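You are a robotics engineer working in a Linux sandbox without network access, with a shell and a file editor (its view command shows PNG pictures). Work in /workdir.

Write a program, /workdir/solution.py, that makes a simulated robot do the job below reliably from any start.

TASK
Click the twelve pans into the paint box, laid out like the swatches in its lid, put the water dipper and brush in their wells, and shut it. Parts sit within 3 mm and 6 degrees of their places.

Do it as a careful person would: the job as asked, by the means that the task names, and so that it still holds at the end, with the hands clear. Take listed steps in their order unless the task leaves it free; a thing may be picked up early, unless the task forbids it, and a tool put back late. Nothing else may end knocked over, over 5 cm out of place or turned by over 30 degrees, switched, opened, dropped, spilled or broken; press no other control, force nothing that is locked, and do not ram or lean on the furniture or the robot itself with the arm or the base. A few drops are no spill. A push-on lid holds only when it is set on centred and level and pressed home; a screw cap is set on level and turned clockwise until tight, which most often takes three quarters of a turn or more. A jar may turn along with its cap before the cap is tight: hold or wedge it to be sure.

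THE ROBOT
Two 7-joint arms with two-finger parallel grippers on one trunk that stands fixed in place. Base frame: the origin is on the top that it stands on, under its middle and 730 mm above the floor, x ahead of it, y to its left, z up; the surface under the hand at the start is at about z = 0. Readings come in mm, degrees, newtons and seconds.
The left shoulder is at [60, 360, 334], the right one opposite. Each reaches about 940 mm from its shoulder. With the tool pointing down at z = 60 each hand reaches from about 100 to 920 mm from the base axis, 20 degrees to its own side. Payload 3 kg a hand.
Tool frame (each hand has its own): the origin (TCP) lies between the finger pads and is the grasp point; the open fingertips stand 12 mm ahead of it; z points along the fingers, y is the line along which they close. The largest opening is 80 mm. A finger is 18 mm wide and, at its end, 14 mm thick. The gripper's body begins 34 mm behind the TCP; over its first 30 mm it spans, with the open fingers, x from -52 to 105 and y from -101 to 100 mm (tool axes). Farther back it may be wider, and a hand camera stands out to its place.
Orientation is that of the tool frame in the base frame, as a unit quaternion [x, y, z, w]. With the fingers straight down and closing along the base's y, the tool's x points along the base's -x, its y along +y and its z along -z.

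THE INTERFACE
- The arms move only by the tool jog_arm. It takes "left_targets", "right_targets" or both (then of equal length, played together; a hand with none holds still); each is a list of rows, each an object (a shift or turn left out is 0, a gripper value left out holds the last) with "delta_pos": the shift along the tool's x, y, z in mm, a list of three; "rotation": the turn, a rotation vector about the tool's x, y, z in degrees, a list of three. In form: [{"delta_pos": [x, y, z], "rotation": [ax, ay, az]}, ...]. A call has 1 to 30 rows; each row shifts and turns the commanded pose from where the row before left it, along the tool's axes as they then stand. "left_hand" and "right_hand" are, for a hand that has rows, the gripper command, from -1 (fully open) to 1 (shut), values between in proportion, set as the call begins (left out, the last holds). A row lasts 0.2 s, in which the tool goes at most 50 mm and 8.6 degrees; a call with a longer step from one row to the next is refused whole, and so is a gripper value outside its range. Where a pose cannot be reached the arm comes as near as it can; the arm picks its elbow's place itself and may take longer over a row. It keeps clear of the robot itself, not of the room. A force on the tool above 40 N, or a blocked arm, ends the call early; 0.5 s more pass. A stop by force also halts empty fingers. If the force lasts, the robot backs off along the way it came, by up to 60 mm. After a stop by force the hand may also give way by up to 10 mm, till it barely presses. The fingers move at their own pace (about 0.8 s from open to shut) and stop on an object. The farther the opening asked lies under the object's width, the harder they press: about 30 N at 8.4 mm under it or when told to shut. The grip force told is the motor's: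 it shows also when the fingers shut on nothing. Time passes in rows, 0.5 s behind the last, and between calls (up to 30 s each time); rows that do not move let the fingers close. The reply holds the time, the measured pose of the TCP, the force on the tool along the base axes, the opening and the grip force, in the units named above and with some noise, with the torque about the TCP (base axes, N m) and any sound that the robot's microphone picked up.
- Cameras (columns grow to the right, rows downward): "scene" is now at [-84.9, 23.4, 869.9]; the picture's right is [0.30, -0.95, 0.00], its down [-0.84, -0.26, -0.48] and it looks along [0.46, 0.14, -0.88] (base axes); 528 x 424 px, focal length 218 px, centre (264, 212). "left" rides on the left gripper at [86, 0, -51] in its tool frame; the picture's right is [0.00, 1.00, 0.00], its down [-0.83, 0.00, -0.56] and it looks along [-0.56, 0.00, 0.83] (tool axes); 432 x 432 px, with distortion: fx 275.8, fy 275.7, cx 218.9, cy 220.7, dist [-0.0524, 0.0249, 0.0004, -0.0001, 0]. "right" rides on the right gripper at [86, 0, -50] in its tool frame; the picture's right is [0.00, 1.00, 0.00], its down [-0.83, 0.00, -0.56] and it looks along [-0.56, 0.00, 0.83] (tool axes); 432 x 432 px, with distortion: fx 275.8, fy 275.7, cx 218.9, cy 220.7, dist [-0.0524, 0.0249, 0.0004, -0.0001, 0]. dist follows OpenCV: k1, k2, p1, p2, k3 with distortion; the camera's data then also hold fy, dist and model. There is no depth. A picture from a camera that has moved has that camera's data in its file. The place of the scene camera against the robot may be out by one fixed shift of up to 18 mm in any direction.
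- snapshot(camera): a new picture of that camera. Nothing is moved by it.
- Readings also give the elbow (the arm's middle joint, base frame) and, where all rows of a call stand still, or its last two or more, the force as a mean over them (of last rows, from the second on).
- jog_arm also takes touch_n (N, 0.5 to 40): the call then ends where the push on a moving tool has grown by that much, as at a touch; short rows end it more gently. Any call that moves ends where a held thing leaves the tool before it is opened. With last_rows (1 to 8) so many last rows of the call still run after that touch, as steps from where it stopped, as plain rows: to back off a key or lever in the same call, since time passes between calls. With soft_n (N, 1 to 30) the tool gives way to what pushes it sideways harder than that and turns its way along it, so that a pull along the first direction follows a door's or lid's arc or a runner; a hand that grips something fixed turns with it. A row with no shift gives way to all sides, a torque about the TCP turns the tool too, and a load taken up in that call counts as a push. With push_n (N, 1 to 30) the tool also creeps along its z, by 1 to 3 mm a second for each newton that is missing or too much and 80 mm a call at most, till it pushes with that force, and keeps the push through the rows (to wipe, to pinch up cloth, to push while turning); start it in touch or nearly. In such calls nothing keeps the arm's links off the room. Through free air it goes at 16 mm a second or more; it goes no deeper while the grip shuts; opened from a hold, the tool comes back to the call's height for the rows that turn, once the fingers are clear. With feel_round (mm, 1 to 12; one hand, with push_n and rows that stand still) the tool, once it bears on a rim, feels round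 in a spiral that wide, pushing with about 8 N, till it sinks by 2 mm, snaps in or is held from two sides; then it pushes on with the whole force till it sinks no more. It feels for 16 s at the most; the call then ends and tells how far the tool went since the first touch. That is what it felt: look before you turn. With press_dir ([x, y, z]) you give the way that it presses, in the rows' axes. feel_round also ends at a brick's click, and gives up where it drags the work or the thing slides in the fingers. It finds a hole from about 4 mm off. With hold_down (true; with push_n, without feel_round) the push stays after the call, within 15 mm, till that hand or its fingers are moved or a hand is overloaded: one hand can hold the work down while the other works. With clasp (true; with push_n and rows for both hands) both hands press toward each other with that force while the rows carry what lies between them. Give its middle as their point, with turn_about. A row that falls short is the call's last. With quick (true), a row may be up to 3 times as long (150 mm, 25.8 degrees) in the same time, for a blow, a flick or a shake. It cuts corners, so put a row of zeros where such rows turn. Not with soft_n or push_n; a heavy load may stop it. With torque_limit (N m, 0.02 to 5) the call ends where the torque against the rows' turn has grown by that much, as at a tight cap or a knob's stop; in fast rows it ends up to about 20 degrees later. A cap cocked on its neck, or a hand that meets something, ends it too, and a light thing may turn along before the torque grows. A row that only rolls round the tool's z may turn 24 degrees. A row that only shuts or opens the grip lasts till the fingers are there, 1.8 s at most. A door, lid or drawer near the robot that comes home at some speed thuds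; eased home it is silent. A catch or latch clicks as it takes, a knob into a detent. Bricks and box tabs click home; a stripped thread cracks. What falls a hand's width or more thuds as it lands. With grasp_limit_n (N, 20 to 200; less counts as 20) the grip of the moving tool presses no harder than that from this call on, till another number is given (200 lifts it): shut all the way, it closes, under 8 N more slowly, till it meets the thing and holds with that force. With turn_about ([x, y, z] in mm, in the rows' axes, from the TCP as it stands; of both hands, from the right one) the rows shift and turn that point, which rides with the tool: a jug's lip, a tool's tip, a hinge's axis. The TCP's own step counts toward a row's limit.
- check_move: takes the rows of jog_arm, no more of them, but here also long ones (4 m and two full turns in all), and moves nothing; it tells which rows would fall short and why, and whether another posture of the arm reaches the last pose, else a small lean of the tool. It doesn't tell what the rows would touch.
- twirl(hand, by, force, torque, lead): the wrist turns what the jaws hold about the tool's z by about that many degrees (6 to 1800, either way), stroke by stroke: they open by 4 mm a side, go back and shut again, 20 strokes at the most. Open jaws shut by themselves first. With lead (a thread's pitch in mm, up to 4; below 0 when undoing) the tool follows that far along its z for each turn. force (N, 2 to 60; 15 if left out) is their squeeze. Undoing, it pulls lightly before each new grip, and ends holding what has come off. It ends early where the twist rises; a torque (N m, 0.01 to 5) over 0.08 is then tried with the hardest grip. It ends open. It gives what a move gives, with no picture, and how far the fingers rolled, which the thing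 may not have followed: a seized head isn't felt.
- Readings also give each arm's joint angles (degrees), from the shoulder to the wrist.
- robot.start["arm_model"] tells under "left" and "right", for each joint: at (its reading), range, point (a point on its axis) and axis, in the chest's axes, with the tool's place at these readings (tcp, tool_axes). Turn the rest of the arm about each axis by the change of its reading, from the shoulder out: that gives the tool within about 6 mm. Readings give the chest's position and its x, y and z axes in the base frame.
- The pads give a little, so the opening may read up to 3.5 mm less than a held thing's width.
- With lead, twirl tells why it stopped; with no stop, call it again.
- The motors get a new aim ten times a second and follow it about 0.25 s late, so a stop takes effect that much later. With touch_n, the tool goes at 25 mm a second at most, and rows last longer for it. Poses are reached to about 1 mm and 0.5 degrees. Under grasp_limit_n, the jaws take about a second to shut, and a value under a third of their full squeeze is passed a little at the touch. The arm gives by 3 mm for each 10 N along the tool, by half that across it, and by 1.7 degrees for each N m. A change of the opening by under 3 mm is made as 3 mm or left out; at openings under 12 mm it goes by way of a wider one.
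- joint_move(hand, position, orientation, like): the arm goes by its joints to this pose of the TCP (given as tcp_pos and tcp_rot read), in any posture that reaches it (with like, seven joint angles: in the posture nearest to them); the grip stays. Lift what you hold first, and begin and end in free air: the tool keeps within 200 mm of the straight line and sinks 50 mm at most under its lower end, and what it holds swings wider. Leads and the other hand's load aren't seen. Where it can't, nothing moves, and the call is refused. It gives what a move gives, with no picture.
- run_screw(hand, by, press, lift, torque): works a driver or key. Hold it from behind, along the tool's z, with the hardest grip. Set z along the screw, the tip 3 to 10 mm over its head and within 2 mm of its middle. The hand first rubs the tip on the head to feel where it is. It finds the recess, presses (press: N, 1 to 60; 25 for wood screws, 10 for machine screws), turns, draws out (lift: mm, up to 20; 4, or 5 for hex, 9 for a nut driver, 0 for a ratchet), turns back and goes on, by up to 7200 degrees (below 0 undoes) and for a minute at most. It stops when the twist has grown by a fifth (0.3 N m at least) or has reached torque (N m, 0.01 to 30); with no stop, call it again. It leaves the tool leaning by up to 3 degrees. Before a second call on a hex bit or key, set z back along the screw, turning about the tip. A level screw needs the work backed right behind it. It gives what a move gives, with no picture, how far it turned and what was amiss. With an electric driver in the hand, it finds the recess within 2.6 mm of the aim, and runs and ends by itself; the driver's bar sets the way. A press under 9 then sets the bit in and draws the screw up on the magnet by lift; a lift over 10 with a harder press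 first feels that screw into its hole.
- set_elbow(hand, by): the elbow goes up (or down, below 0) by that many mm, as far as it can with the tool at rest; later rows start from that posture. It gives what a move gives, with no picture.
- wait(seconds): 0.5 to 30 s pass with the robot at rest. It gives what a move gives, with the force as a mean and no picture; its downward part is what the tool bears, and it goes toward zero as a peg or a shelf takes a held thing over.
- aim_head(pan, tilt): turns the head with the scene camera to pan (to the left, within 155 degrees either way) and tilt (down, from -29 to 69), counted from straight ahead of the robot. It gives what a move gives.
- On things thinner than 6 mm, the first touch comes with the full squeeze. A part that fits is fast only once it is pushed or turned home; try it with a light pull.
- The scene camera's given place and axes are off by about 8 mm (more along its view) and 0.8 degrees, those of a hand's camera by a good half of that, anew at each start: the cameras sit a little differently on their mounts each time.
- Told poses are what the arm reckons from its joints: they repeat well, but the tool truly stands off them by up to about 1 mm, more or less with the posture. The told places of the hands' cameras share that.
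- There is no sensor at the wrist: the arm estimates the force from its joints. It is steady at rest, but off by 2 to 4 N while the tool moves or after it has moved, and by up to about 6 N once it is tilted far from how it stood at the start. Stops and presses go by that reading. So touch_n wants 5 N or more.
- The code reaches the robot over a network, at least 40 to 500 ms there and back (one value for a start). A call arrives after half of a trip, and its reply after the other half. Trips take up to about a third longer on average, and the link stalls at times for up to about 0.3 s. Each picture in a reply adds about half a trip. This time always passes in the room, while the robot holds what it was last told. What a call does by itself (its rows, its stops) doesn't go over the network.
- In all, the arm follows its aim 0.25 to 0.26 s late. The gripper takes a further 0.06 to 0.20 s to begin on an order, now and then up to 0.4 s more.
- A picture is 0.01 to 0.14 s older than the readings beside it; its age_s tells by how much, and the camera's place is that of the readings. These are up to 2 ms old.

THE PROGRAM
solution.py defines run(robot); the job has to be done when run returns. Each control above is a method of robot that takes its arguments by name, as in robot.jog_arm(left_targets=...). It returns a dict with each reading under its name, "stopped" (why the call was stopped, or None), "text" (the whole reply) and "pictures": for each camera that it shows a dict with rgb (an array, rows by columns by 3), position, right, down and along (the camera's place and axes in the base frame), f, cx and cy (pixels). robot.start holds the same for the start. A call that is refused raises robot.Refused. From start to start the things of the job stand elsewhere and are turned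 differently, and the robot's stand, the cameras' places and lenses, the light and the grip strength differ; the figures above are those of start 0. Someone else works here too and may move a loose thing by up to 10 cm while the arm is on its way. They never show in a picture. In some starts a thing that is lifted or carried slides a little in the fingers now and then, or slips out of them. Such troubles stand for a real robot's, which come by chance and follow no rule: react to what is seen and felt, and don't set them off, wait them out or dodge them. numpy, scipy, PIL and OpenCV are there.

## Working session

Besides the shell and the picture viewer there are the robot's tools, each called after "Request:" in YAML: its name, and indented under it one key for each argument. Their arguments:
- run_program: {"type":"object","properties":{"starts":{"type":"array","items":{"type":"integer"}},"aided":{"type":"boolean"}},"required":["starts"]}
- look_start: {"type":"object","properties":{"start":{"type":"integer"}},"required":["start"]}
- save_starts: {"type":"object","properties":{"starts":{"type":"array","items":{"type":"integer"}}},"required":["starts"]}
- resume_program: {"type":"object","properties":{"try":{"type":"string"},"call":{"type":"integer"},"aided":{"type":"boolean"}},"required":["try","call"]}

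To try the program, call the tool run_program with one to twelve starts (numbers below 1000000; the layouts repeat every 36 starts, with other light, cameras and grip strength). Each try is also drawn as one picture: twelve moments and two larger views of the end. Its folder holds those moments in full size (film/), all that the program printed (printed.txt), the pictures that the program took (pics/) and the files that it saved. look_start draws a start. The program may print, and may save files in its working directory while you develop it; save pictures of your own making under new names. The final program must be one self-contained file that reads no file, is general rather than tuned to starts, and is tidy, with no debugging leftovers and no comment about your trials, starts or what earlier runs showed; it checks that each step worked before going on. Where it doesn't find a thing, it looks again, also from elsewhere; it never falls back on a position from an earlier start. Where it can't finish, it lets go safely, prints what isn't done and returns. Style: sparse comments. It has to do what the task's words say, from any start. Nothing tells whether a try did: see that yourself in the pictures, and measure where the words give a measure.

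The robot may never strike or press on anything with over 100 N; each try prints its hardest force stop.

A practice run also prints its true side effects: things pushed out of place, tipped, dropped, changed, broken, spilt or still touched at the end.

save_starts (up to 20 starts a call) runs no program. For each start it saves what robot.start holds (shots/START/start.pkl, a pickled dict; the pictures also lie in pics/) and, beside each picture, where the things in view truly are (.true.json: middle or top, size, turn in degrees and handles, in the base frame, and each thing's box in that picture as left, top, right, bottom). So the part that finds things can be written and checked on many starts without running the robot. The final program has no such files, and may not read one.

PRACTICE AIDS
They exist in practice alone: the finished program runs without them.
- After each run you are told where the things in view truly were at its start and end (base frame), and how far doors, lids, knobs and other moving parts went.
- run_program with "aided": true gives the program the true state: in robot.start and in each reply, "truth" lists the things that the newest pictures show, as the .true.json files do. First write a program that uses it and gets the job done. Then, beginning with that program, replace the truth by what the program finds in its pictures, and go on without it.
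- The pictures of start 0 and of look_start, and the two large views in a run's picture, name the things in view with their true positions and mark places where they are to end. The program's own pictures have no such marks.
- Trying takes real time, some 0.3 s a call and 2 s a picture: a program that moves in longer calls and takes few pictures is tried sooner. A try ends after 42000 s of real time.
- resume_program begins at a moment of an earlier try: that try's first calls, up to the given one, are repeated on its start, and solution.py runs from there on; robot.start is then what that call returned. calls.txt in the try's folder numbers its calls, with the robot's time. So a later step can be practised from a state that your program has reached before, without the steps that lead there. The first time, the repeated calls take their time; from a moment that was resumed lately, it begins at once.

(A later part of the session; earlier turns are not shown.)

View /workdir/runs/013_start1/film.png

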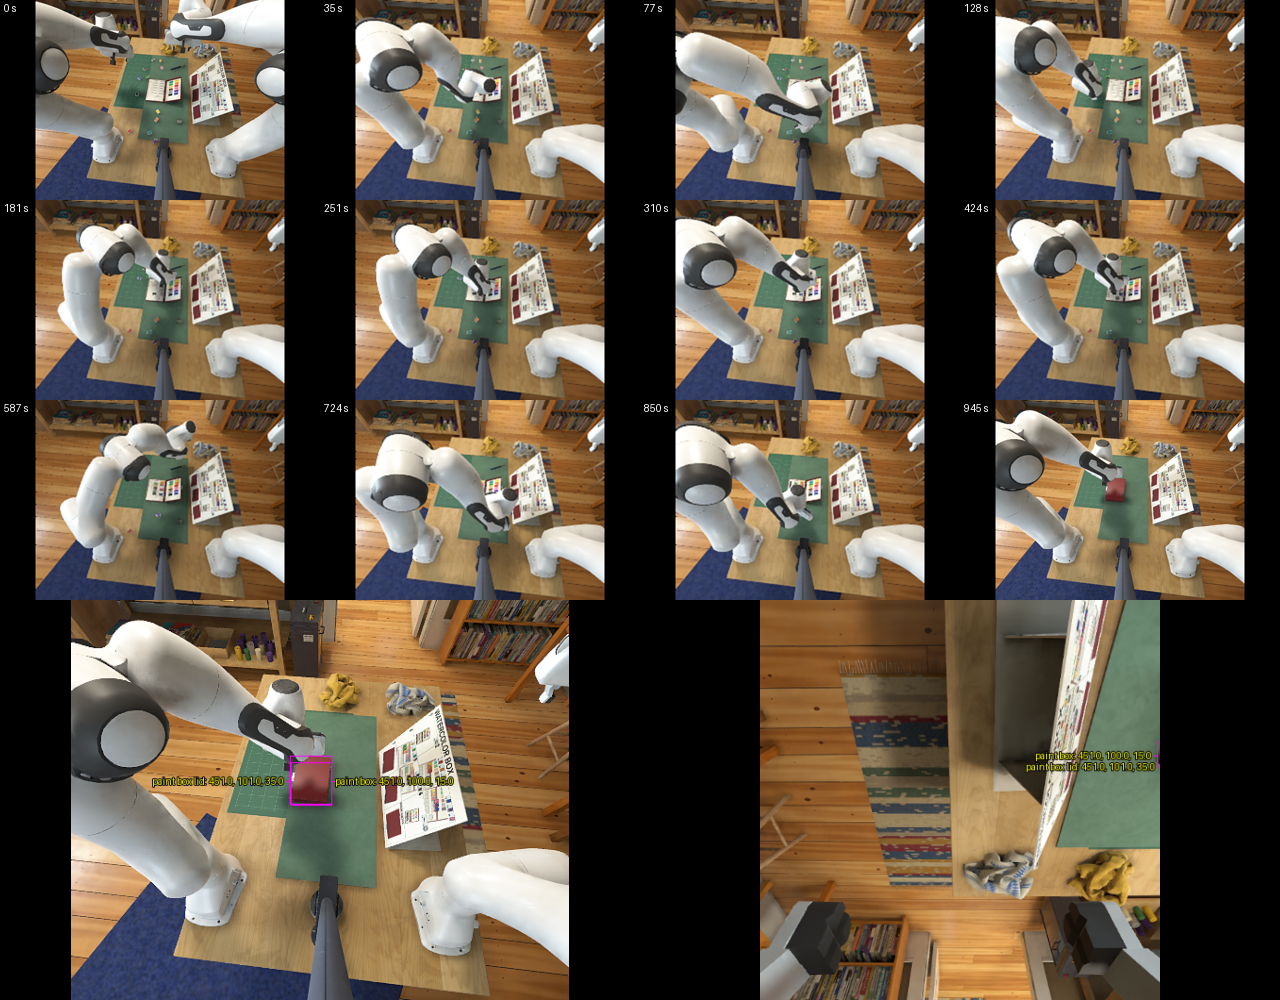

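```bash
cd /workdir && awk -F'[][]' '$2>286' runs/013_start2/notes.txt | grep -v -E "above|press|heard|top |seated|hover" | awk -F'[][]' '$2>680 || !/place |track|touch/' | cut -c1-170 | head -130
```

```text
[304] STOW pan 6 0.00 [284.01 145.64  14.15] 4 t 403.40
[306] grasp FETCH [   1.81    0.      9.26   -0.   -165.     -0.  ] cost 31.81 lean 15.00 [ 31.1   5.4   9.8 162.6  28.2  23.8  25. ]
[312]   gripped 29.20 30.00 [0.56 0.21 0.51]
[315] set down [340.   145.    14.53] lean 15.00 tilt 0.12
[325] STOW pan 6 0.00 [340.36 144.49  14.48] 2 t 431.10
[327] grasp direct [  0.   0.  12. 180.  -0.   0.] cost 0.00 lean 0.00 [ 38.3   6.8  -0.7 163.5   0.3   9.6  37.4]
[333]   gripped 29.20 30.00 [0.16 0.04 0.32]
[340]   held [  0.04   0.   -12.25   0.11  -0.02 179.91] slide [-0.01  0.14 -0.12] [ 0.01  0.65 -0.01] [54.24 54.25  2.88]
[359] STOW pan 1 0.00 [244.26 278.05   6.29] 4 t 471.70
[361] grasp direct [  0.   0.  12.   0. 180.   0.] cost 0.00 lean 0.00 [  48.1   10.8  -39.7  164.2 -136.7  -10.2 -194.3]
[364] PRINT Trying again: the pan does not lie as it did.
[369] STOW pan 4 0.00 [174.21 152.69  14.1 ] 5 t 490.30
[371] grasp FETCH [   4.21    0.     10.16   -0.   -157.5    -0.  ] cost 33.08 lean 22.50 [ 61.1   0.3   7.3 170.  -36.3  29.6 -14.3]
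[377]   gripped 29.20 30.00 [-0.01  0.26  0.3 ]
[380] set down [310.   115.    14.81] lean 21.00 tilt 1.46
[444] STOW pan 4 0.00 [310.17 115.05  14.32] 8 t 604.50
[446] grasp direct [  0.   0.  12. 180.  -0.   0.] cost 0.00 lean 0.00 [ 39.7   6.6   3.9 163.9  -3.1   9.4 -13.6]
[452]   gripped 29.20 30.00 [-0.01  0.6  -0.36]
[459]   held [   0.29    0.    -11.76    0.04   -0.14 -179.93] slide [0.01 0.1  0.32] [-0.01  0.42  0.08] [54.95 55.   11.43]
[486] STOW pan 9 0.00 [761.71  89.3   14.29] 11 t 657.40
[488] grasp direct [  0.   0.  12. 180.  -0.   0.] cost 0.00 lean 0.00 [ 20.5  56.3   1.   71.1  -1.5  52.7 -48.7]
[494]   gripped 29.20 30.00 [ 0.87 -0.08  0.24]
[501]   held [  -0.36    0.    -12.02    0.18   -0.3  -179.98] slide [0.01 0.08 0.26] [ 0.01  0.37 -0.05] [47.97 48.04  4.01]
[524] STOW pan 8 0.00 [850.68 235.29   6.1 ] 4 t 704.50
[528] grasp FETCH [   1.81    0.      9.26 -178.46    0.     23.49] cost 31.80 lean 15.00 [  0.3  66.7   9.4  56.1   7.3  53.3 -77.8]
[534]   gripped 29.20 30.00 [0.44 0.11 0.55]
[537] set down [640.    -5.    14.57] lean -15.00 tilt 0.24
[547] STOW pan 8 0.00 [639.93  -4.45  14.47] 2 t 734.70
[549] grasp direct [  0.   0.  12.   0. 180.   0.] cost 0.00 lean 0.00 [ 28.5  44.1   4.1  93.8  -4.3  42.4 -85.4]
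[555]   gripped 29.20 30.00 [0.32 0.42 0.22]
[562]   held [  0.37   0.   -12.01   0.2   -0.08  -0.13] slide [ 0.02 -0.01  0.68] [-0.01  0.48  0.09] [47.6  47.65 -5.42]
[583] STOW pan 2 0.00 [240.19  49.79  13.94] 10 t 781.50
[585] grasp direct [  0.   0.  12. 180.  -0.   0.] cost 0.00 lean 0.01 [ 62.6   7.3  -2.4 162.5   1.8  10.2  22.1]
[591]   gripped 29.20 30.00 [-0.12  0.01  0.22]
[598]   held [ -0.08   0.   -12.08  -0.02   0.04 179.95] slide [0.02 0.2  0.32] [-0.    0.36  0.05] [ 53.88  53.84 -11.32]
[622] STOW pan 10 0.00 [896.77  92.49  14.37] 6 t 832.20
[625] grasp FETCH [   0.      4.26   10.55  105.7  -105.7    35.88] cost 35.57 lean 37.50 [   7.4   68.5   14.    66.8   -5.4    9.5 -195.4]
[631]   gripped 18.40 19.00 [-0.7   0.48 -0.09]
[636] set down [640.    -5.    14.89] lean 39.00 tilt 1.43
[646] STOW pan 10 0.00 [640.04  -5.34  14.49] 2 t 867.80
[648] grasp direct [  0.   0.  12. 180.  -0.   0.] cost 0.00 lean 0.00 [31.9 44.2  0.3 93.7 -0.2 42.1  2.3]
[654]   gripped 29.20 30.00 [-0.19  0.38 -0.53]
[661]   held [   0.15    0.    -11.22   -0.08    0.04 -179.81] slide [0.   0.09 0.1 ] [-0.02  0.37  0.14] [52.5  52.53  6.98]
[682]   place pan [151.41 261.32   6.3 ] tilt 0 ev 341 m 0.73 1 3
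[682] STOW pan 1 0.00 [151.41 261.32   6.3 ] 6 t 912.60
[686] grasp FETCH [   3.85   -3.11    9.95  -45.54 -128.59  -18.85] cost 41.98 lean 44.99 [ 25.5   9.8   3.9 167.1  17.1  47.8   2. ]
[692]   gripped 34.00 35.27 [-0.46 -0.31 -0.93]
[697] set down [310.   115.    14.55] lean 45.00 tilt 0.19
[704]   place dipper [293.07 -14.53  16.15] tilt 0 ev 137 m 0.47 1 2
[704]   place pan [310.29 114.18  14.51] tilt 0 ev 96 m 0.80 1 0
[707]   place pan [310.35 114.33  14.47] tilt 0 ev 202 m 0.86 1 1
[707] STOW pan 1 0.00 [310.35 114.33  14.47] 2 t 945.20
[709] grasp direct [  0.   0.  12.   0. 180.   0.] cost 0.00 lean 0.00 [ 45.8   6.5  -1.1 163.9   0.7   9.6  53.3]
[715]   gripped 29.20 30.00 [ 0.05 -0.03 -0.19]
[722]   track box [-0.04  0.01 -0.12 -0.01 -0.15 -0.03] 0.82
[722]   held [ -0.14   0.   -12.31  -0.13  -0.06   0.06] slide [0.01 0.18 0.26] [-0.02  0.35  0.16] [54.62 54.62 11.56]
[724]   touch [0.02 0.29 1.56] [-0.6  0.1  0. ]
[739]   track box [ 0.58 -0.19 -0.03  0.07  0.04  0.02] 0.83
[743]   place dipper [293.25 -14.32  16.44] tilt 0 ev 246 m 0.56 1 3
[743] STOW dipper 12 0.00 [293.25 -14.32  16.44] 0 t 990.20
[745] grasp direct [  0.     0.    11.    90.   155.88   0.  ] cost 0.00 lean 0.00 [ 54.   15.1   3.3 147.9  -3.4  17.1  -0.5]
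[751]   gripped 33.20 34.00 [ 0.48 -0.21  0.17]
[758]   track box [-0.03 -0.05 -0.25 -0.04 -0.02  0.01] 0.83
[758]   held [ -0.37   0.   -11.18  -0.1   -0.09   0.  ] slide [-0.04  0.06  0.1 ] [0.01 0.37 0.01] [ 68.04  66.67 -36.9 ]
[760]   touch [0.07 0.09 0.23] [-0.5  1.   4.6]
[765]   track box [-0.02  0.08  0.17  0.07 -0.02 -0.  ] 0.81
[768]   place brush [861.15 -39.83  13.48] tilt 0 ev 426 m 0.54 1 3
[768] STOW brush 13 0.00 [861.15 -39.83  13.48] 0 t 1025.60
[770] grasp FETCH [-54.72   2.2   11.06 155.45 -55.05  41.66] cost 45.54 lean 29.99 [  33.3   66.9   -5.    62.7  -16.5   23.3 -144.4]
[776]   gripped 10.30 30.66 [0.33 0.65 2.64]
[781] set down [580.   -65.    17.56] lean 27.00 tilt 3.11
[789]   place brush [584.63 -61.06  13.44] tilt 0 ev 105 m 0.48 1 0
[792]   place brush [584.66 -61.14  13.32] tilt 0 ev 213 m 0.57 1 1
[792] STOW brush 13 0.00 [584.66 -61.14  13.32] 0 t 1057.10
[794] grasp direct [-14.    0.    9.7 180.   -0.    0. ] cost 0.00 lean 0.01 [ 36.   43.    4.4  96.6  -4.3  40.5 -78.1]
[800]   gripped 11.90 12.50 [-0.21 -0.2   0.27]
[807]   track box [-1.79 -0.12  0.27  0.02  0.12  0.12] 0.25
[807]   track box [-2.62 -0.17  0.06  0.01  0.03  0.15] 0.25
[811] regain box 0.17
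[841] regain box 0.94
[846]   track box [ 0.84  0.36 -0.08 -0.01 -0.04  0.02] 0.12
[846]   track box [ 0.85  0.36 -0.07 -0.01 -0.04  0.02] 0.12
[850] regain box 0.22
[874] regain box 0.80
[879]   track box [-0.45  0.2   0.   -0.    0.    0.2 ] 0.25
[879]   track box [-0.46  0.2   0.   -0.    0.    0.19] 0.25
[883] regain box 0.22
[913] regain box 0.89
[918]   track box [ 0.87 -0.12 -0.08 -0.02 -0.04 -0.03] 0.19
[918]   track box [ 0.82 -0.13 -0.09 -0.02 -0.05 -0.03] 0.19
[922] regain box 0.22
[946] regain box 0.78
[951]   track box [-1.01  0.48  0.02  0.01  0.01  0.2 ] 0.25
[951]   track box [-1.01  0.48  0.02  0.01  0.01  0.2 ] 0.25
[955] regain box 0.15
[985] regain box 0.89
[990]   track box [ 0.57  0.26 -0.02 -0.   -0.01 -0.03] 0.25
[990]   track box [ 0.26  0.25 -0.07 -0.01 -0.04 -0.03] 0.25
[994] regain box 0.20
[1018] regain box 0.78
[1023]   track box [-1.15  0.44  0.02  0.    0.01  0.06] 0.25
[1023]   track box [-1.15  0.44  0.02  0.    0.01  0.06] 0.25
[1027] regain box 0.15
[1057] regain box 0.93
[1062]   track box [ 1.71  0.33  0.08  0.01  0.05 -0.04] 0.20
[1062]   track box [ 1.71  0.33  0.08  0.01  0.05 -0.04] 0.20
[1066] regain box 0.22
[1090] regain box 0.79
[1093] PRINT Trying again: a brush would not go into its well.
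[1096] set down [550.   -35.    17.38] lean -3.00 tilt 2.97
[1105]   place brush [548.83 -34.96  13.43] tilt 0 ev 122 m 0.47 1 0
[1108]   place brush [548.19 -34.99  13.  ] tilt 3 ev 261 m 0.68 1 1
[1108] STOW brush 13 0.00 [548.19 -34.99  13.  ] 0 t 1463.80
[1110] grasp direct [-14.    0.    9.7 180.   -0.    0. ] cost 0.00 lean 2.51 [  37.2   34.6    2.7  113.3   -6.2   30.3 -135.5]
[1116]   gripped 11.90 12.50 [ 0.06  0.2  -0.28]
[1123]   track box [-1.35  0.59  0.03  0.01  0.01  0.11] 0.25
[1123]   track box [-1.35  0.59  0.03  0.01  0.01  0.11] 0.25
[1127] regain box 0.15
[1157] regain box 0.93
[1162]   track box [ 1.26  0.09 -0.02 -0.01  0.   -0.06] 0.44
[1162]   held [-14.1    0.    -9.3   -0.14  -0.2  179.92] slide [-0.    0.12 -0.08] [-0.   -0.21  0.03] [46.34 45.98 45.68]
[1168]   touch [-0.    0.22  3.67] [-1.3  0.8  1.7]
[1169]   touch [ 0.62 -0.02  3.66] [-1.4 -0.6  1.5]
[1169]   BLOCKED (0, 0)
[1172]   track box [ 0.65  0.27 -0.02 -0.   -0.01 -0.04] 0.14
[1172]   track box [ 0.65  0.27 -0.02 -0.   -0.01 -0.04] 0.14
[1176] regain box 0.20
[1200] regain box 0.78
[1205]   track box [-1.21  0.33  0.02  0.    0.01  0.16] 0.25
[1205]   track box [-1.21  0.32  0.02  0.    0.01  0.17] 0.25
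```

```bash
cd /workdir && ls && wc -l src/*.py && cat src/a_geometry.py src/b_arm.py
```

```text
dev
pics
runs
shots
solution.py
src
start0
v
  209 src/a_geometry.py
  293 src/b_arm.py
  281 src/c_vision.py
  245 src/d_parts.py
  262 src/e_scene.py
  422 src/f_job.py
 1712 total
"""Fill the paint box like the swatches in its lid, stow the dipper and the brush, and shut it.

The left arm does the work, guided by its hand camera. Lengths are in mm, angles in degrees.
The box frame lies in the middle of the deck: x toward the dipper's well, y toward the hinge.
"""
import collections
import itertools

import cv2
import numpy as np
from scipy.optimize import linear_sum_assignment
from scipy.spatial.transform import Rotation

EX, EY, EZ = np.eye(3)
LEVEL = np.array([1.0, 1.0, 0.0])
DOWN = np.diag([-1.0, 1.0, -1.0])
TIP = 12.3

BOX_HALF = np.array([100.0, 67.5])
BOX_HEIGHT = 14.0
DECK_HALF = np.array([95.9, 63.5])
WELLS = [np.array([-78.0 + 23.5 * i, y]) for y in (44.0, -6.0) for i in range(6)]
WELL_HALF = np.array([10.1, 15.6])
WELL_DEPTH = 5.0
DIPPER_WELL, DIPPER_WELL_RADIUS = np.array([73.0, 22.0]), 17.55
GROOVE, GROOVE_HALF = np.array([0.0, -49.0]), np.array([76.8, 6.6])
HINGE_Y, LID_LENGTH, LID_DEPTH, LID_WALL, LID_OPEN = 68.5, 136.0, 16.5, 2.5, 150.0
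LID_CAGE = 46.0
SWATCHES = np.array([(x, 93.5 if y > 0 else 46.5, -14.0) for x, y in WELLS])
BOARD_HALF, BOARD_HEIGHT = np.array([380.0, 165.0]), 8.0
AREA = np.array([(-20.0, -190.0), (1020.0, 424.0)])


class Trouble(Exception):
    """A step did not work out."""


class Dropped(Trouble):
    """The held part left the fingers."""


# Geometry

def norm(v):
    return np.linalg.norm(v, axis=-1)


def unit(v):
    v = np.asarray(v, float)
    return v / np.maximum(norm(v), 1e-12)[..., None]


def dot(a, b):
    return (a * b).sum(-1)


def angle_between(a, b):
    return np.degrees(np.arccos(np.clip(dot(unit(a), unit(b)), -1, 1)))


def turn(axis, degrees):
    vectors = np.asarray(degrees, float)[..., None] * unit(axis)
    return Rotation.from_rotvec(vectors, degrees=True).as_matrix()


def swing(a, b, share=1.0):
    """The shortest rotation from direction a to b, or a share of it."""
    return turn(np.cross(a, b), share * angle_between(a, b))


def rotvec(R):
    return Rotation.from_matrix(R).as_rotvec(degrees=True)


def pose(R=np.eye(3), p=(0.0, 0.0, 0.0)):
    R, p = np.asarray(R, float), np.asarray(p, float)
    T = np.zeros(np.broadcast_shapes(R.shape[:-2], p.shape[:-1]) + (4, 4))
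    T[..., :3, :3], T[..., :3, 3], T[..., 3, 3] = R, p, 1.0
    return T


def twist(v):
    return pose(Rotation.from_rotvec(v[3:], degrees=True).as_matrix(), v[:3])


def untwist(T):
    return np.r_[T[:3, 3], rotvec(T[:3, :3])]


def inv(T):
    return np.linalg.inv(T)


def apply(T, points):
    return np.asarray(points, float) @ T[:3, :3].T + T[:3, 3]


def shifted(T, by):
    return pose(T[..., :3, :3], T[..., :3, 3] + by)


def backed(T, by):
    return shifted(T, -by * T[..., :3, 2])


def grid(*axes):
    return np.array(list(itertools.product(*axes)), float)


def block(low, high, T=np.eye(4)):
    """An oriented box as five rows: three axes, centre, half sizes."""
    low, high = np.array(low, float), np.array(high, float)
    return np.vstack([T[:3, :3].T, apply(T, (low + high) / 2), np.abs(high - low) / 2])


def placed(blocks, T):
    """Blocks (n, 5, 3) carried to poses (..., 4, 4), as (..., n, 5, 3)."""
    blocks = np.asarray(blocks)
    out = blocks @ np.swapaxes(T[..., None, :3, :3], -1, -2)
    out[..., 3, :] += T[..., None, :3, 3]
    out[..., 4, :] = blocks[..., 4, :]
    return out


def beyond(frame, half, point):
    """How far a point lies outside a rectangle in the frame's plane."""
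    return (np.abs(apply(inv(frame), point)[:2]) - half).max()


def corners(b):
    return b[3] + (grid((-1, 1), (-1, 1), (-1, 1)) * b[4]) @ b[:3]


def distance_to(points, blocks):
    """Distances (..., n) from points to blocks."""
    local = np.einsum('...nk,njk->...nj', points[..., None, :] - blocks[:, 3], blocks[:, :3])
    return norm(np.maximum(np.abs(local) - blocks[:, 4], 0))


def clearance(bodies, obstacles, far=30.0):
    """The least gap, by separating axes, between each body (n, k, 5, 3) and the obstacles."""
    rough = distance_to(bodies[:, :, 3], obstacles) - norm(bodies[:, :, 4])[..., None]
    n, k, m = np.nonzero(rough < far)
    a, b = bodies[n, k], obstacles[m]
    crossed = np.cross(a[:, :3, None], b[:, None, :3]).reshape(-1, 9, 3) + 1e-6 * EZ
    axes = np.concatenate([a[:, :3], b[:, :3], unit(crossed)], axis=1)
    gap = np.abs(dot(axes, (a[:, 3] - b[:, 3])[:, None]))
    for side in (a, b):
        gap -= dot(np.abs(axes @ np.swapaxes(side[:, :3], 1, 2)), side[:, None, 4])
    least = np.full(len(bodies), far)
    np.minimum.at(least, n, gap.max(1))
    return least


def hidden(eye, points, blocks, margin=0.0):
    """Whether the blocks stand between the eye and each point."""
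    if len(blocks) == 0:
        return np.zeros(points.shape[:-1], bool)
    blocks = np.asarray(blocks)
    start = np.einsum('nk,njk->nj', eye - blocks[:, 3], blocks[:, :3])
    way = np.einsum('...k,njk->...nj', points - eye, blocks[:, :3]) + 1e-9
    reach = (blocks[:, 4] + margin) / np.abs(way)
    enter, leave = (-start / way - reach).max(-1), (-start / way + reach).min(-1)
    return ((enter < leave) & (enter < 1) & (leave > 0)).any(-1)


def finger_blocks(opening):
    pieces = ((9.0, 0.0, 14.0, -5.0, TIP), (10.0, 0.0, 21.0, -17.0, -5.0),
              (10.5, 6.0, 27.0, -36.0, -17.0))
    return np.array([block((-x, s * (opening / 2 + y0), z0), (x, s * (opening / 2 + y1), z1))
                     for s in (-1, 1) for x, y0, y1, z0, z1 in pieces])


HAND = np.array([
    block((-23, -104, -135), (23, 104, -32.5)),
    block((-54, -20, -84), (0, 20, -40)),
    block((68, -18, -76), (108, 18, -36)),
    block((20, -10, -94), (70, 10, -54)),
    block((-46, -46, -290), (46, 46, -98)),
    block((-24, 40, -158), (24, 104, -108))])

ROBOT_FEET = np.array([
    block((-50, -36, 0), (50, 36, 58)),
    block((-36, -50, 0), (36, 50, 58)),
    block((-110, -24, 58), (77, 24, 108)),
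    block((-90, -20, 108), (18, 20, 900)),
    block((-95, 270, 0), (135, 450, 30)),
    block((-60, 295, 30), (125, 425, 260))])


def hand_blocks(opening):
    return np.concatenate([finger_blocks(opening), HAND])


def lid_frame(box, angle):
    """x as in the box, y from the hinge to the latch, z out of the lid's inside."""
    return box @ pose(turn(EX, 180 - angle), (0, HINGE_Y, 0))


def base_block(box):
    return block((*-BOX_HALF, -BOX_HEIGHT), (*BOX_HALF, 0), box)


def lid_blocks(box, angle):
    x, y, z, wall = BOX_HALF[0], LID_LENGTH, -LID_DEPTH, LID_WALL
    pieces = (((-x, 0, z), (x, y, z + wall)),
              ((-x, 0, z), (x, wall, 0)), ((-x, y - wall, z), (x, y + 4, 0)),
              ((-x, 0, z), (wall - x, y, 0)), ((x - wall, 0, z), (x, y, 0)))
    return [block(low, high, lid_frame(box, angle)) for low, high in pieces]
# The arm

class Kinematics:
    """The left arm's model, for many postures at once."""

    REST = np.array([0.0, 10.0, 0.0, 120.0, 0.0, 55.0, -45.0])
    STIFFNESS = np.array([0.1, 0.1, 1.0, 0.1, 0.6, 0.2, 0.05])
    SEEDS = np.array([REST, (-50, 10, 15, 120, 60, 55, -45), (30, 10, -30, 120, -60, 55, -45),
                      (15, 18, 0, 160, 140, 5, -45), (-15, 18, 0, 160, -140, 5, -45)])
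    STRAIGHTEST_ELBOW, STRAIGHTEST_WRIST = 38.0, -12.0

    def __init__(self, start):
        model = start['arm_model']['left']
        chest = pose(np.array(start['chest axes']).T, start['chest position'])
        self.zero = np.array(model['at'])
        self.points = apply(chest, model['point'])
        self.axes = unit(np.array(model['axis']) @ chest[:3, :3].T)
        self.tool = chest @ pose(np.array(model['tool_axes']).T, model['tcp'])
        self.low, self.high = (np.array(model['range']) + [4, -4]).T
        self.low[3], self.low[5] = self.STRAIGHTEST_ELBOW, self.STRAIGHTEST_WRIST
        self.shoulder = self.points[1]

    def forward(self, q):
        """Tool poses, joint points and joint axes."""
        T, points, axes = np.eye(4)[None], [], []
        for i, (point, axis) in enumerate(zip(self.points, self.axes)):
            R = turn(axis, q[:, i] - self.zero[i])
            T = T @ pose(R, point - R @ point)
            points.append(T[:, :3, :3] @ point + T[:, :3, 3])
            axes.append(T[:, :3, :3] @ axis)
        return T @ self.tool, np.stack(points, 1), np.stack(axes, 1)

    def solve(self, goals, seeds, relax=0.25, rounds=40):
        """Postures for the goals, starting from the seeds, and whether they reach them."""
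        q = np.array(np.broadcast_to(seeds, (len(goals), 7)))
        for i in range(rounds + 1):
            T, points, axes = self.forward(q)
            miss = goals[:, :3, 3] - T[:, :3, 3]
            skew = rotvec(goals[:, :3, :3] @ np.swapaxes(T[:, :3, :3], 1, 2))
            if i == rounds:
                return q, (norm(miss) < 0.4) & (norm(skew) < 0.3)
            Jt = np.concatenate([np.cross(axes, T[:, None, :3, 3] - points) / 300, axes], axis=2)
            J = np.swapaxes(Jt, 1, 2)
            drift = (relax if i < rounds - 12 else 0) * self.STIFFNESS * (self.REST - q)
            error = np.c_[np.degrees(miss / 300), skew] - dot(J, drift[:, None])
            step = drift + (Jt @ np.linalg.solve(J @ Jt + 1e-3 * np.eye(6), error[..., None]))[..., 0]
            step /= np.maximum(np.abs(step).max(1, keepdims=True) / 25, 1)
            q = q + step
            if i < rounds - 30:
                q[:, 6] += dot(skew, axes[:, 6]) - dot(step, dot(axes, axes[:, 6:]))
                q[:, 6] = (q[:, 6] - self.REST[6] + 180) % 360 - 180 + self.REST[6]
            q = np.clip(q, self.low, self.high)

    def seeds(self, goals):
        """Starting postures (n, k, 7) with the arm facing each goal."""
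        out = goals[:, :3, 3] - self.shoulder
        ahead = self.points[6] - self.shoulder
        swung = np.degrees(np.arctan2(out[:, 1], out[:, 0]) - np.arctan2(ahead[1], ahead[0]))
        q = np.tile(self.SEEDS, (len(goals), 1, 1))
        q[:, :, 0] += (self.zero[0] + swung * self.axes[0, 2])[:, None]
        return q

    def strain(self, q):
        room = np.minimum(q - self.low, self.high - q)
        return (self.STIFFNESS * ((q - self.REST) / 45) ** 2 + 3 * np.exp(-room / 5)).sum(-1)

    def links(self, q):
        """Blocks (n, k, 5, 3) along the forearm."""
        _, points, axes = self.forward(q)
        frame = np.stack([axes[:, 4], axes[:, 5], np.cross(axes[:, 4], axes[:, 5])], 1)
        out = np.zeros((len(q), 4, 5, 3))
        for k, share in enumerate((0.0, 0.33, 0.67, 1.0)):
            out[:, k, :3] = frame
            out[:, k, 3] = points[:, 3] + share * (points[:, 4] - points[:, 3])
            out[:, k, 4] = (55, 70, 55)
        return out


class Arm:
    """Moves the left arm and keeps track of its commanded pose."""

    def __init__(self, robot, obstacles):
        self.robot, self.obstacles = robot, obstacles
        self.model = Kinematics(robot.start)
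        self.reading = robot.start
        self.command = self.tool
        self.load = None
        self.sounds = ''

    @property
    def tool(self):
        R = Rotation.from_quat(self.reading['left_tcp_rot']).as_matrix()
        return pose(R, self.reading['left_tcp_pos'])

    @property
    def joints(self):
        return np.array(self.reading['left_joint angles'])

    @property
    def opening(self):
        return self.reading['left_opening']

    @property
    def force(self):
        return np.array(self.reading['left_wrist_force'])

    def body(self, opening=None):
        hand = hand_blocks(self.opening if opening is None else opening)
        return hand if self.load is None else np.concatenate([hand, self.load[None]])

    def take_reply(self, reply):
        self.reading = reply
        self.sounds += ''.join(s for s in reply['text'].splitlines() if s.startswith('heard'))
        if reply['stopped'] or 'out of reach' in reply['text']:
            self.command = self.tool
        if self.load is not None and (self.opening < 6 or 'left the' in (reply['stopped'] or '')):
            self.load = None
            raise Dropped('the part slipped out of the fingers')

    def rows(self, goals, step):
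        out, at = [], self.command
        for goal in goals:
            shift, spin = goal[:3, 3] - at[:3, 3], rotvec(at[:3, :3].T @ goal[:3, :3])
            n = int(max(1, np.ceil(norm(shift) / step), np.ceil(norm(spin) / 8)))
            for i in range(n):
                R = at[:3, :3] @ turn(spin, norm(spin) * i / n)
                out.append({'delta_pos': (shift @ R / n).tolist(), 'rotation': (spin / n).tolist()})
            at = goal
        return out

    def move(self, *goals, step=35.0, opening=None, **options):
        """Go straight through the goals; False if the arm was stopped or fell short."""
        rows = self.rows(goals, step)
        if opening is not None:
            options['left_hand'] = float(np.clip(1 - opening / 40, -1, 1))
        for i in range(0, len(rows), 30):
            reply = self.robot.jog_arm(left_targets=rows[i:i + 30], **options)
            self.command = goals[-1]
            self.take_reply(reply)
            if reply['stopped'] or 'out of reach' in reply['text']:
                return False
        return True

    def in_reach(self, *goals):
        rows = self.rows(goals, 35.0)[:30]
        return 'fall short' not in self.robot.check_move(left_targets=rows)['text']

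    def grip(self, opening):
        self.move(self.command, self.command, opening=opening)
        for _ in range(3):
            if abs(self.opening - opening) < 1.5 or self.reading['left_gripper_force'] > 10:
                break
            self.move(self.command, self.command)

    def settle(self, goal, within, tries=5):
        """Bring the tool over the goal; a small hop breaks the joints' dead band."""
        for _ in range(tries):
            miss = goal[:3, 3] - self.tool[:3, 3]
            if norm((miss @ goal[:3, :3])[:2]) < within and norm(miss) < 1.0:
                break
            aim = pose(goal[:3, :3], self.command[:3, 3] + miss * (0.5 if norm(miss) < 1.2 else 0.9))
            self.move(backed(aim, 2.5), aim)

    def gaps(self, q, body, obstacles):
        tools = self.model.forward(q)[0]
        return np.minimum(clearance(placed(body, tools), np.concatenate([obstacles, ROBOT_FEET])),
                          clearance(self.model.links(q), np.concatenate([obstacles, ROBOT_FEET[:4]])))

    def choices(self, paths, costs, body, obstacles, margin):
        """Yield (index, first posture) for tool paths (n, k, 4, 4) that are free and in reach."""
        costs, model = np.asarray(costs, float), self.model
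        wrist = backed(paths, 207)[..., :3, 3] - model.shoulder
        along = dot(wrist, paths[..., :3, 2])
        stretch = np.hypot(along, np.sqrt(np.maximum(dot(wrist, wrist) - along ** 2, 0)) - 88)
        order = np.argsort(costs, kind='stable')
        order = order[(stretch[order] < 716).all(1)]
        solid = np.concatenate([obstacles, ROBOT_FEET])
        body = np.broadcast_to(body, (len(paths),) + body.shape[-3:])
        for many in np.array_split(order, len(order) // 400 + 1):
            for k in reversed(range(paths.shape[1])):
                many = many[clearance(placed(body[many], paths[many, k]), solid, margin + 1) > margin]
            for i in range(0, len(many), 24):
                seeds = model.seeds(paths[many[i:i + 24], -1])
                index = np.repeat(many[i:i + 24], seeds.shape[1])
                q, good = model.solve(paths[index, -1], seeds.reshape(-1, 7))
                strain = model.strain(q)
                good &= self.gaps(q, body[index], obstacles) > margin - 0.5
                for k in reversed(range(paths.shape[1] - 1)):
                    q, reached = model.solve(paths[index, k], q, 0, 10)
                    good &= reached
                    strain = np.maximum(strain, model.strain(q))
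                total = costs[index] + strain + np.abs(q - self.joints).max(1) / 60
                told = set()
                for j in np.argsort(total):
                    if good[j] and index[j] not in told:
                        told.add(index[j])
                        yield index[j], q[j]

    def lifted(self, T, height):
        """A pose above T, drawn back along the tool and out from the arm's own foot."""
        rise, out = max(height - T[2, 3], 0), (T[:3, 3] - self.model.shoulder) * LEVEL
        room = np.clip(260 + 0.4 * height - norm(out), 0, 2 * height)
        return shifted(T, rise * EZ - min(rise, 40) * T[:3, 2] * LEVEL + room * unit(out))

    def route(self, goal, posture):
        """The lowest free way: up from here, over by the joints, down to the goal; or None."""
        body, obstacles = self.body(), self.obstacles()
        best, widest = None, 0.0
        for height in (0, 75, 105, 140, 190, 260, 340):
            here, there = self.lifted(self.command, height), self.lifted(goal, height)
            q, good = self.model.solve(np.array([here, there]), [self.joints, posture], 0, 20)
            if not good.all() and height:
                continue
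            up, over, down = (self.gaps(np.linspace(a, b, n), body, obstacles) for a, b, n in
                              ((self.joints, q[0], 8), (q[0], q[1], 40), (posture, q[1], 8)))
            if over.min() > widest + 1 and all(leg.min() > min(leg[0] - 1, 2) for leg in (up, down)):
                best, widest = (here, there, q[1], goal), over.min()
            if widest > 18:
                break
        return best

    def swing_to(self, goal, posture):
        """Go by the joints, in two stages where the whole way is refused."""
        try:
            reply = self.robot.joint_move(hand='left', position=goal[:3, 3].tolist(), like=posture.tolist(),
                                          orientation=Rotation.from_matrix(goal[:3, :3]).as_quat().tolist())
        except self.robot.Refused:
            halfway = (self.joints + posture) / 2
            return (np.abs(posture - halfway).max() > 15
                    and self.swing_to(self.model.forward(halfway[None])[0][0], halfway)
                    and np.abs(self.joints - halfway).max() < 12 and self.swing_to(goal, posture))
        self.command = goal
        self.take_reply(reply)
        return not reply['stopped']

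    def travel(self, here, there, posture, goal):
        """Follow a route; False if the arm did not get to its end."""
        if norm(here[:3, 3] - self.command[:3, 3]) > 1 and not self.move(here):
            return False
        near = np.abs(posture - self.joints).max() < 14
        if not (near and self.move(there)) and not self.swing_to(there, posture):
            return False
        if norm(there[:3, 3] - goal[:3, 3]) > 1:
            self.move(goal)
        if norm(self.tool[:3, 3] - self.command[:3, 3]) > 4:
            self.command = self.tool
        return norm(self.tool[:3, 3] - goal[:3, 3]) < 6

    def begin_any(self, paths, costs, body, obstacles, margin):
        """Go to the first pose of the cheapest path that can be followed, and tell its index."""
        tries = 0
        for index, posture in itertools.islice(self.choices(paths, costs, body, obstacles, margin), 80):
            first, *rest = paths[index]
            route = self.route(first, posture)
            if route and self.travel(*route) and (not rest or self.in_reach(*rest)):
                return index
            tries += bool(route)
            if tries == 12:
                break
        return None

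    def touch(self, way, depth, step=1.0):
        """Feel along a direction; True if something was met."""
        return not self.move(shifted(self.command, way * depth), step=step, touch_n=6)

    def press(self, way, sound, limit):
        """From a touch, press in steps till the sound comes, and give way to sideways force."""
        resting, start = self.force, self.command
        for _ in range(14):
            force = self.force - resting
            push = -dot(force, way)
            note('  press', force, self.force, self.tool[:3, 3], self.sounds)  #D
            if sound in self.sounds or push > limit - 2 or norm(self.force) > 36:
                break
            deeper = np.clip((limit - push) / 6, 1.0, 3.0)
            if not self.move(shifted(self.command, way * deeper + 0.15 * (force + push * way)), step=1.5):
                break
        self.move(start, step=5)


def park_right_arm(robot):
    """Lift the idle hand and draw it back over its own foot."""
    start = robot.start
    R = Rotation.from_quat(start['right_tcp_rot']).as_matrix()
    x, y, z = start['right_tcp_pos']
    rows = []
    for shift in np.diff([(x, y, z), (x - 30, y - 30, 460), (380, -440, 520)], axis=0):
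        n = int(norm(shift) // 45) + 1
        rows += [{'delta_pos': (shift @ R / n).tolist()}] * n
    for i in range(0, len(rows), 30):
        robot.jog_arm(right_targets=rows[i:i + 30])
```

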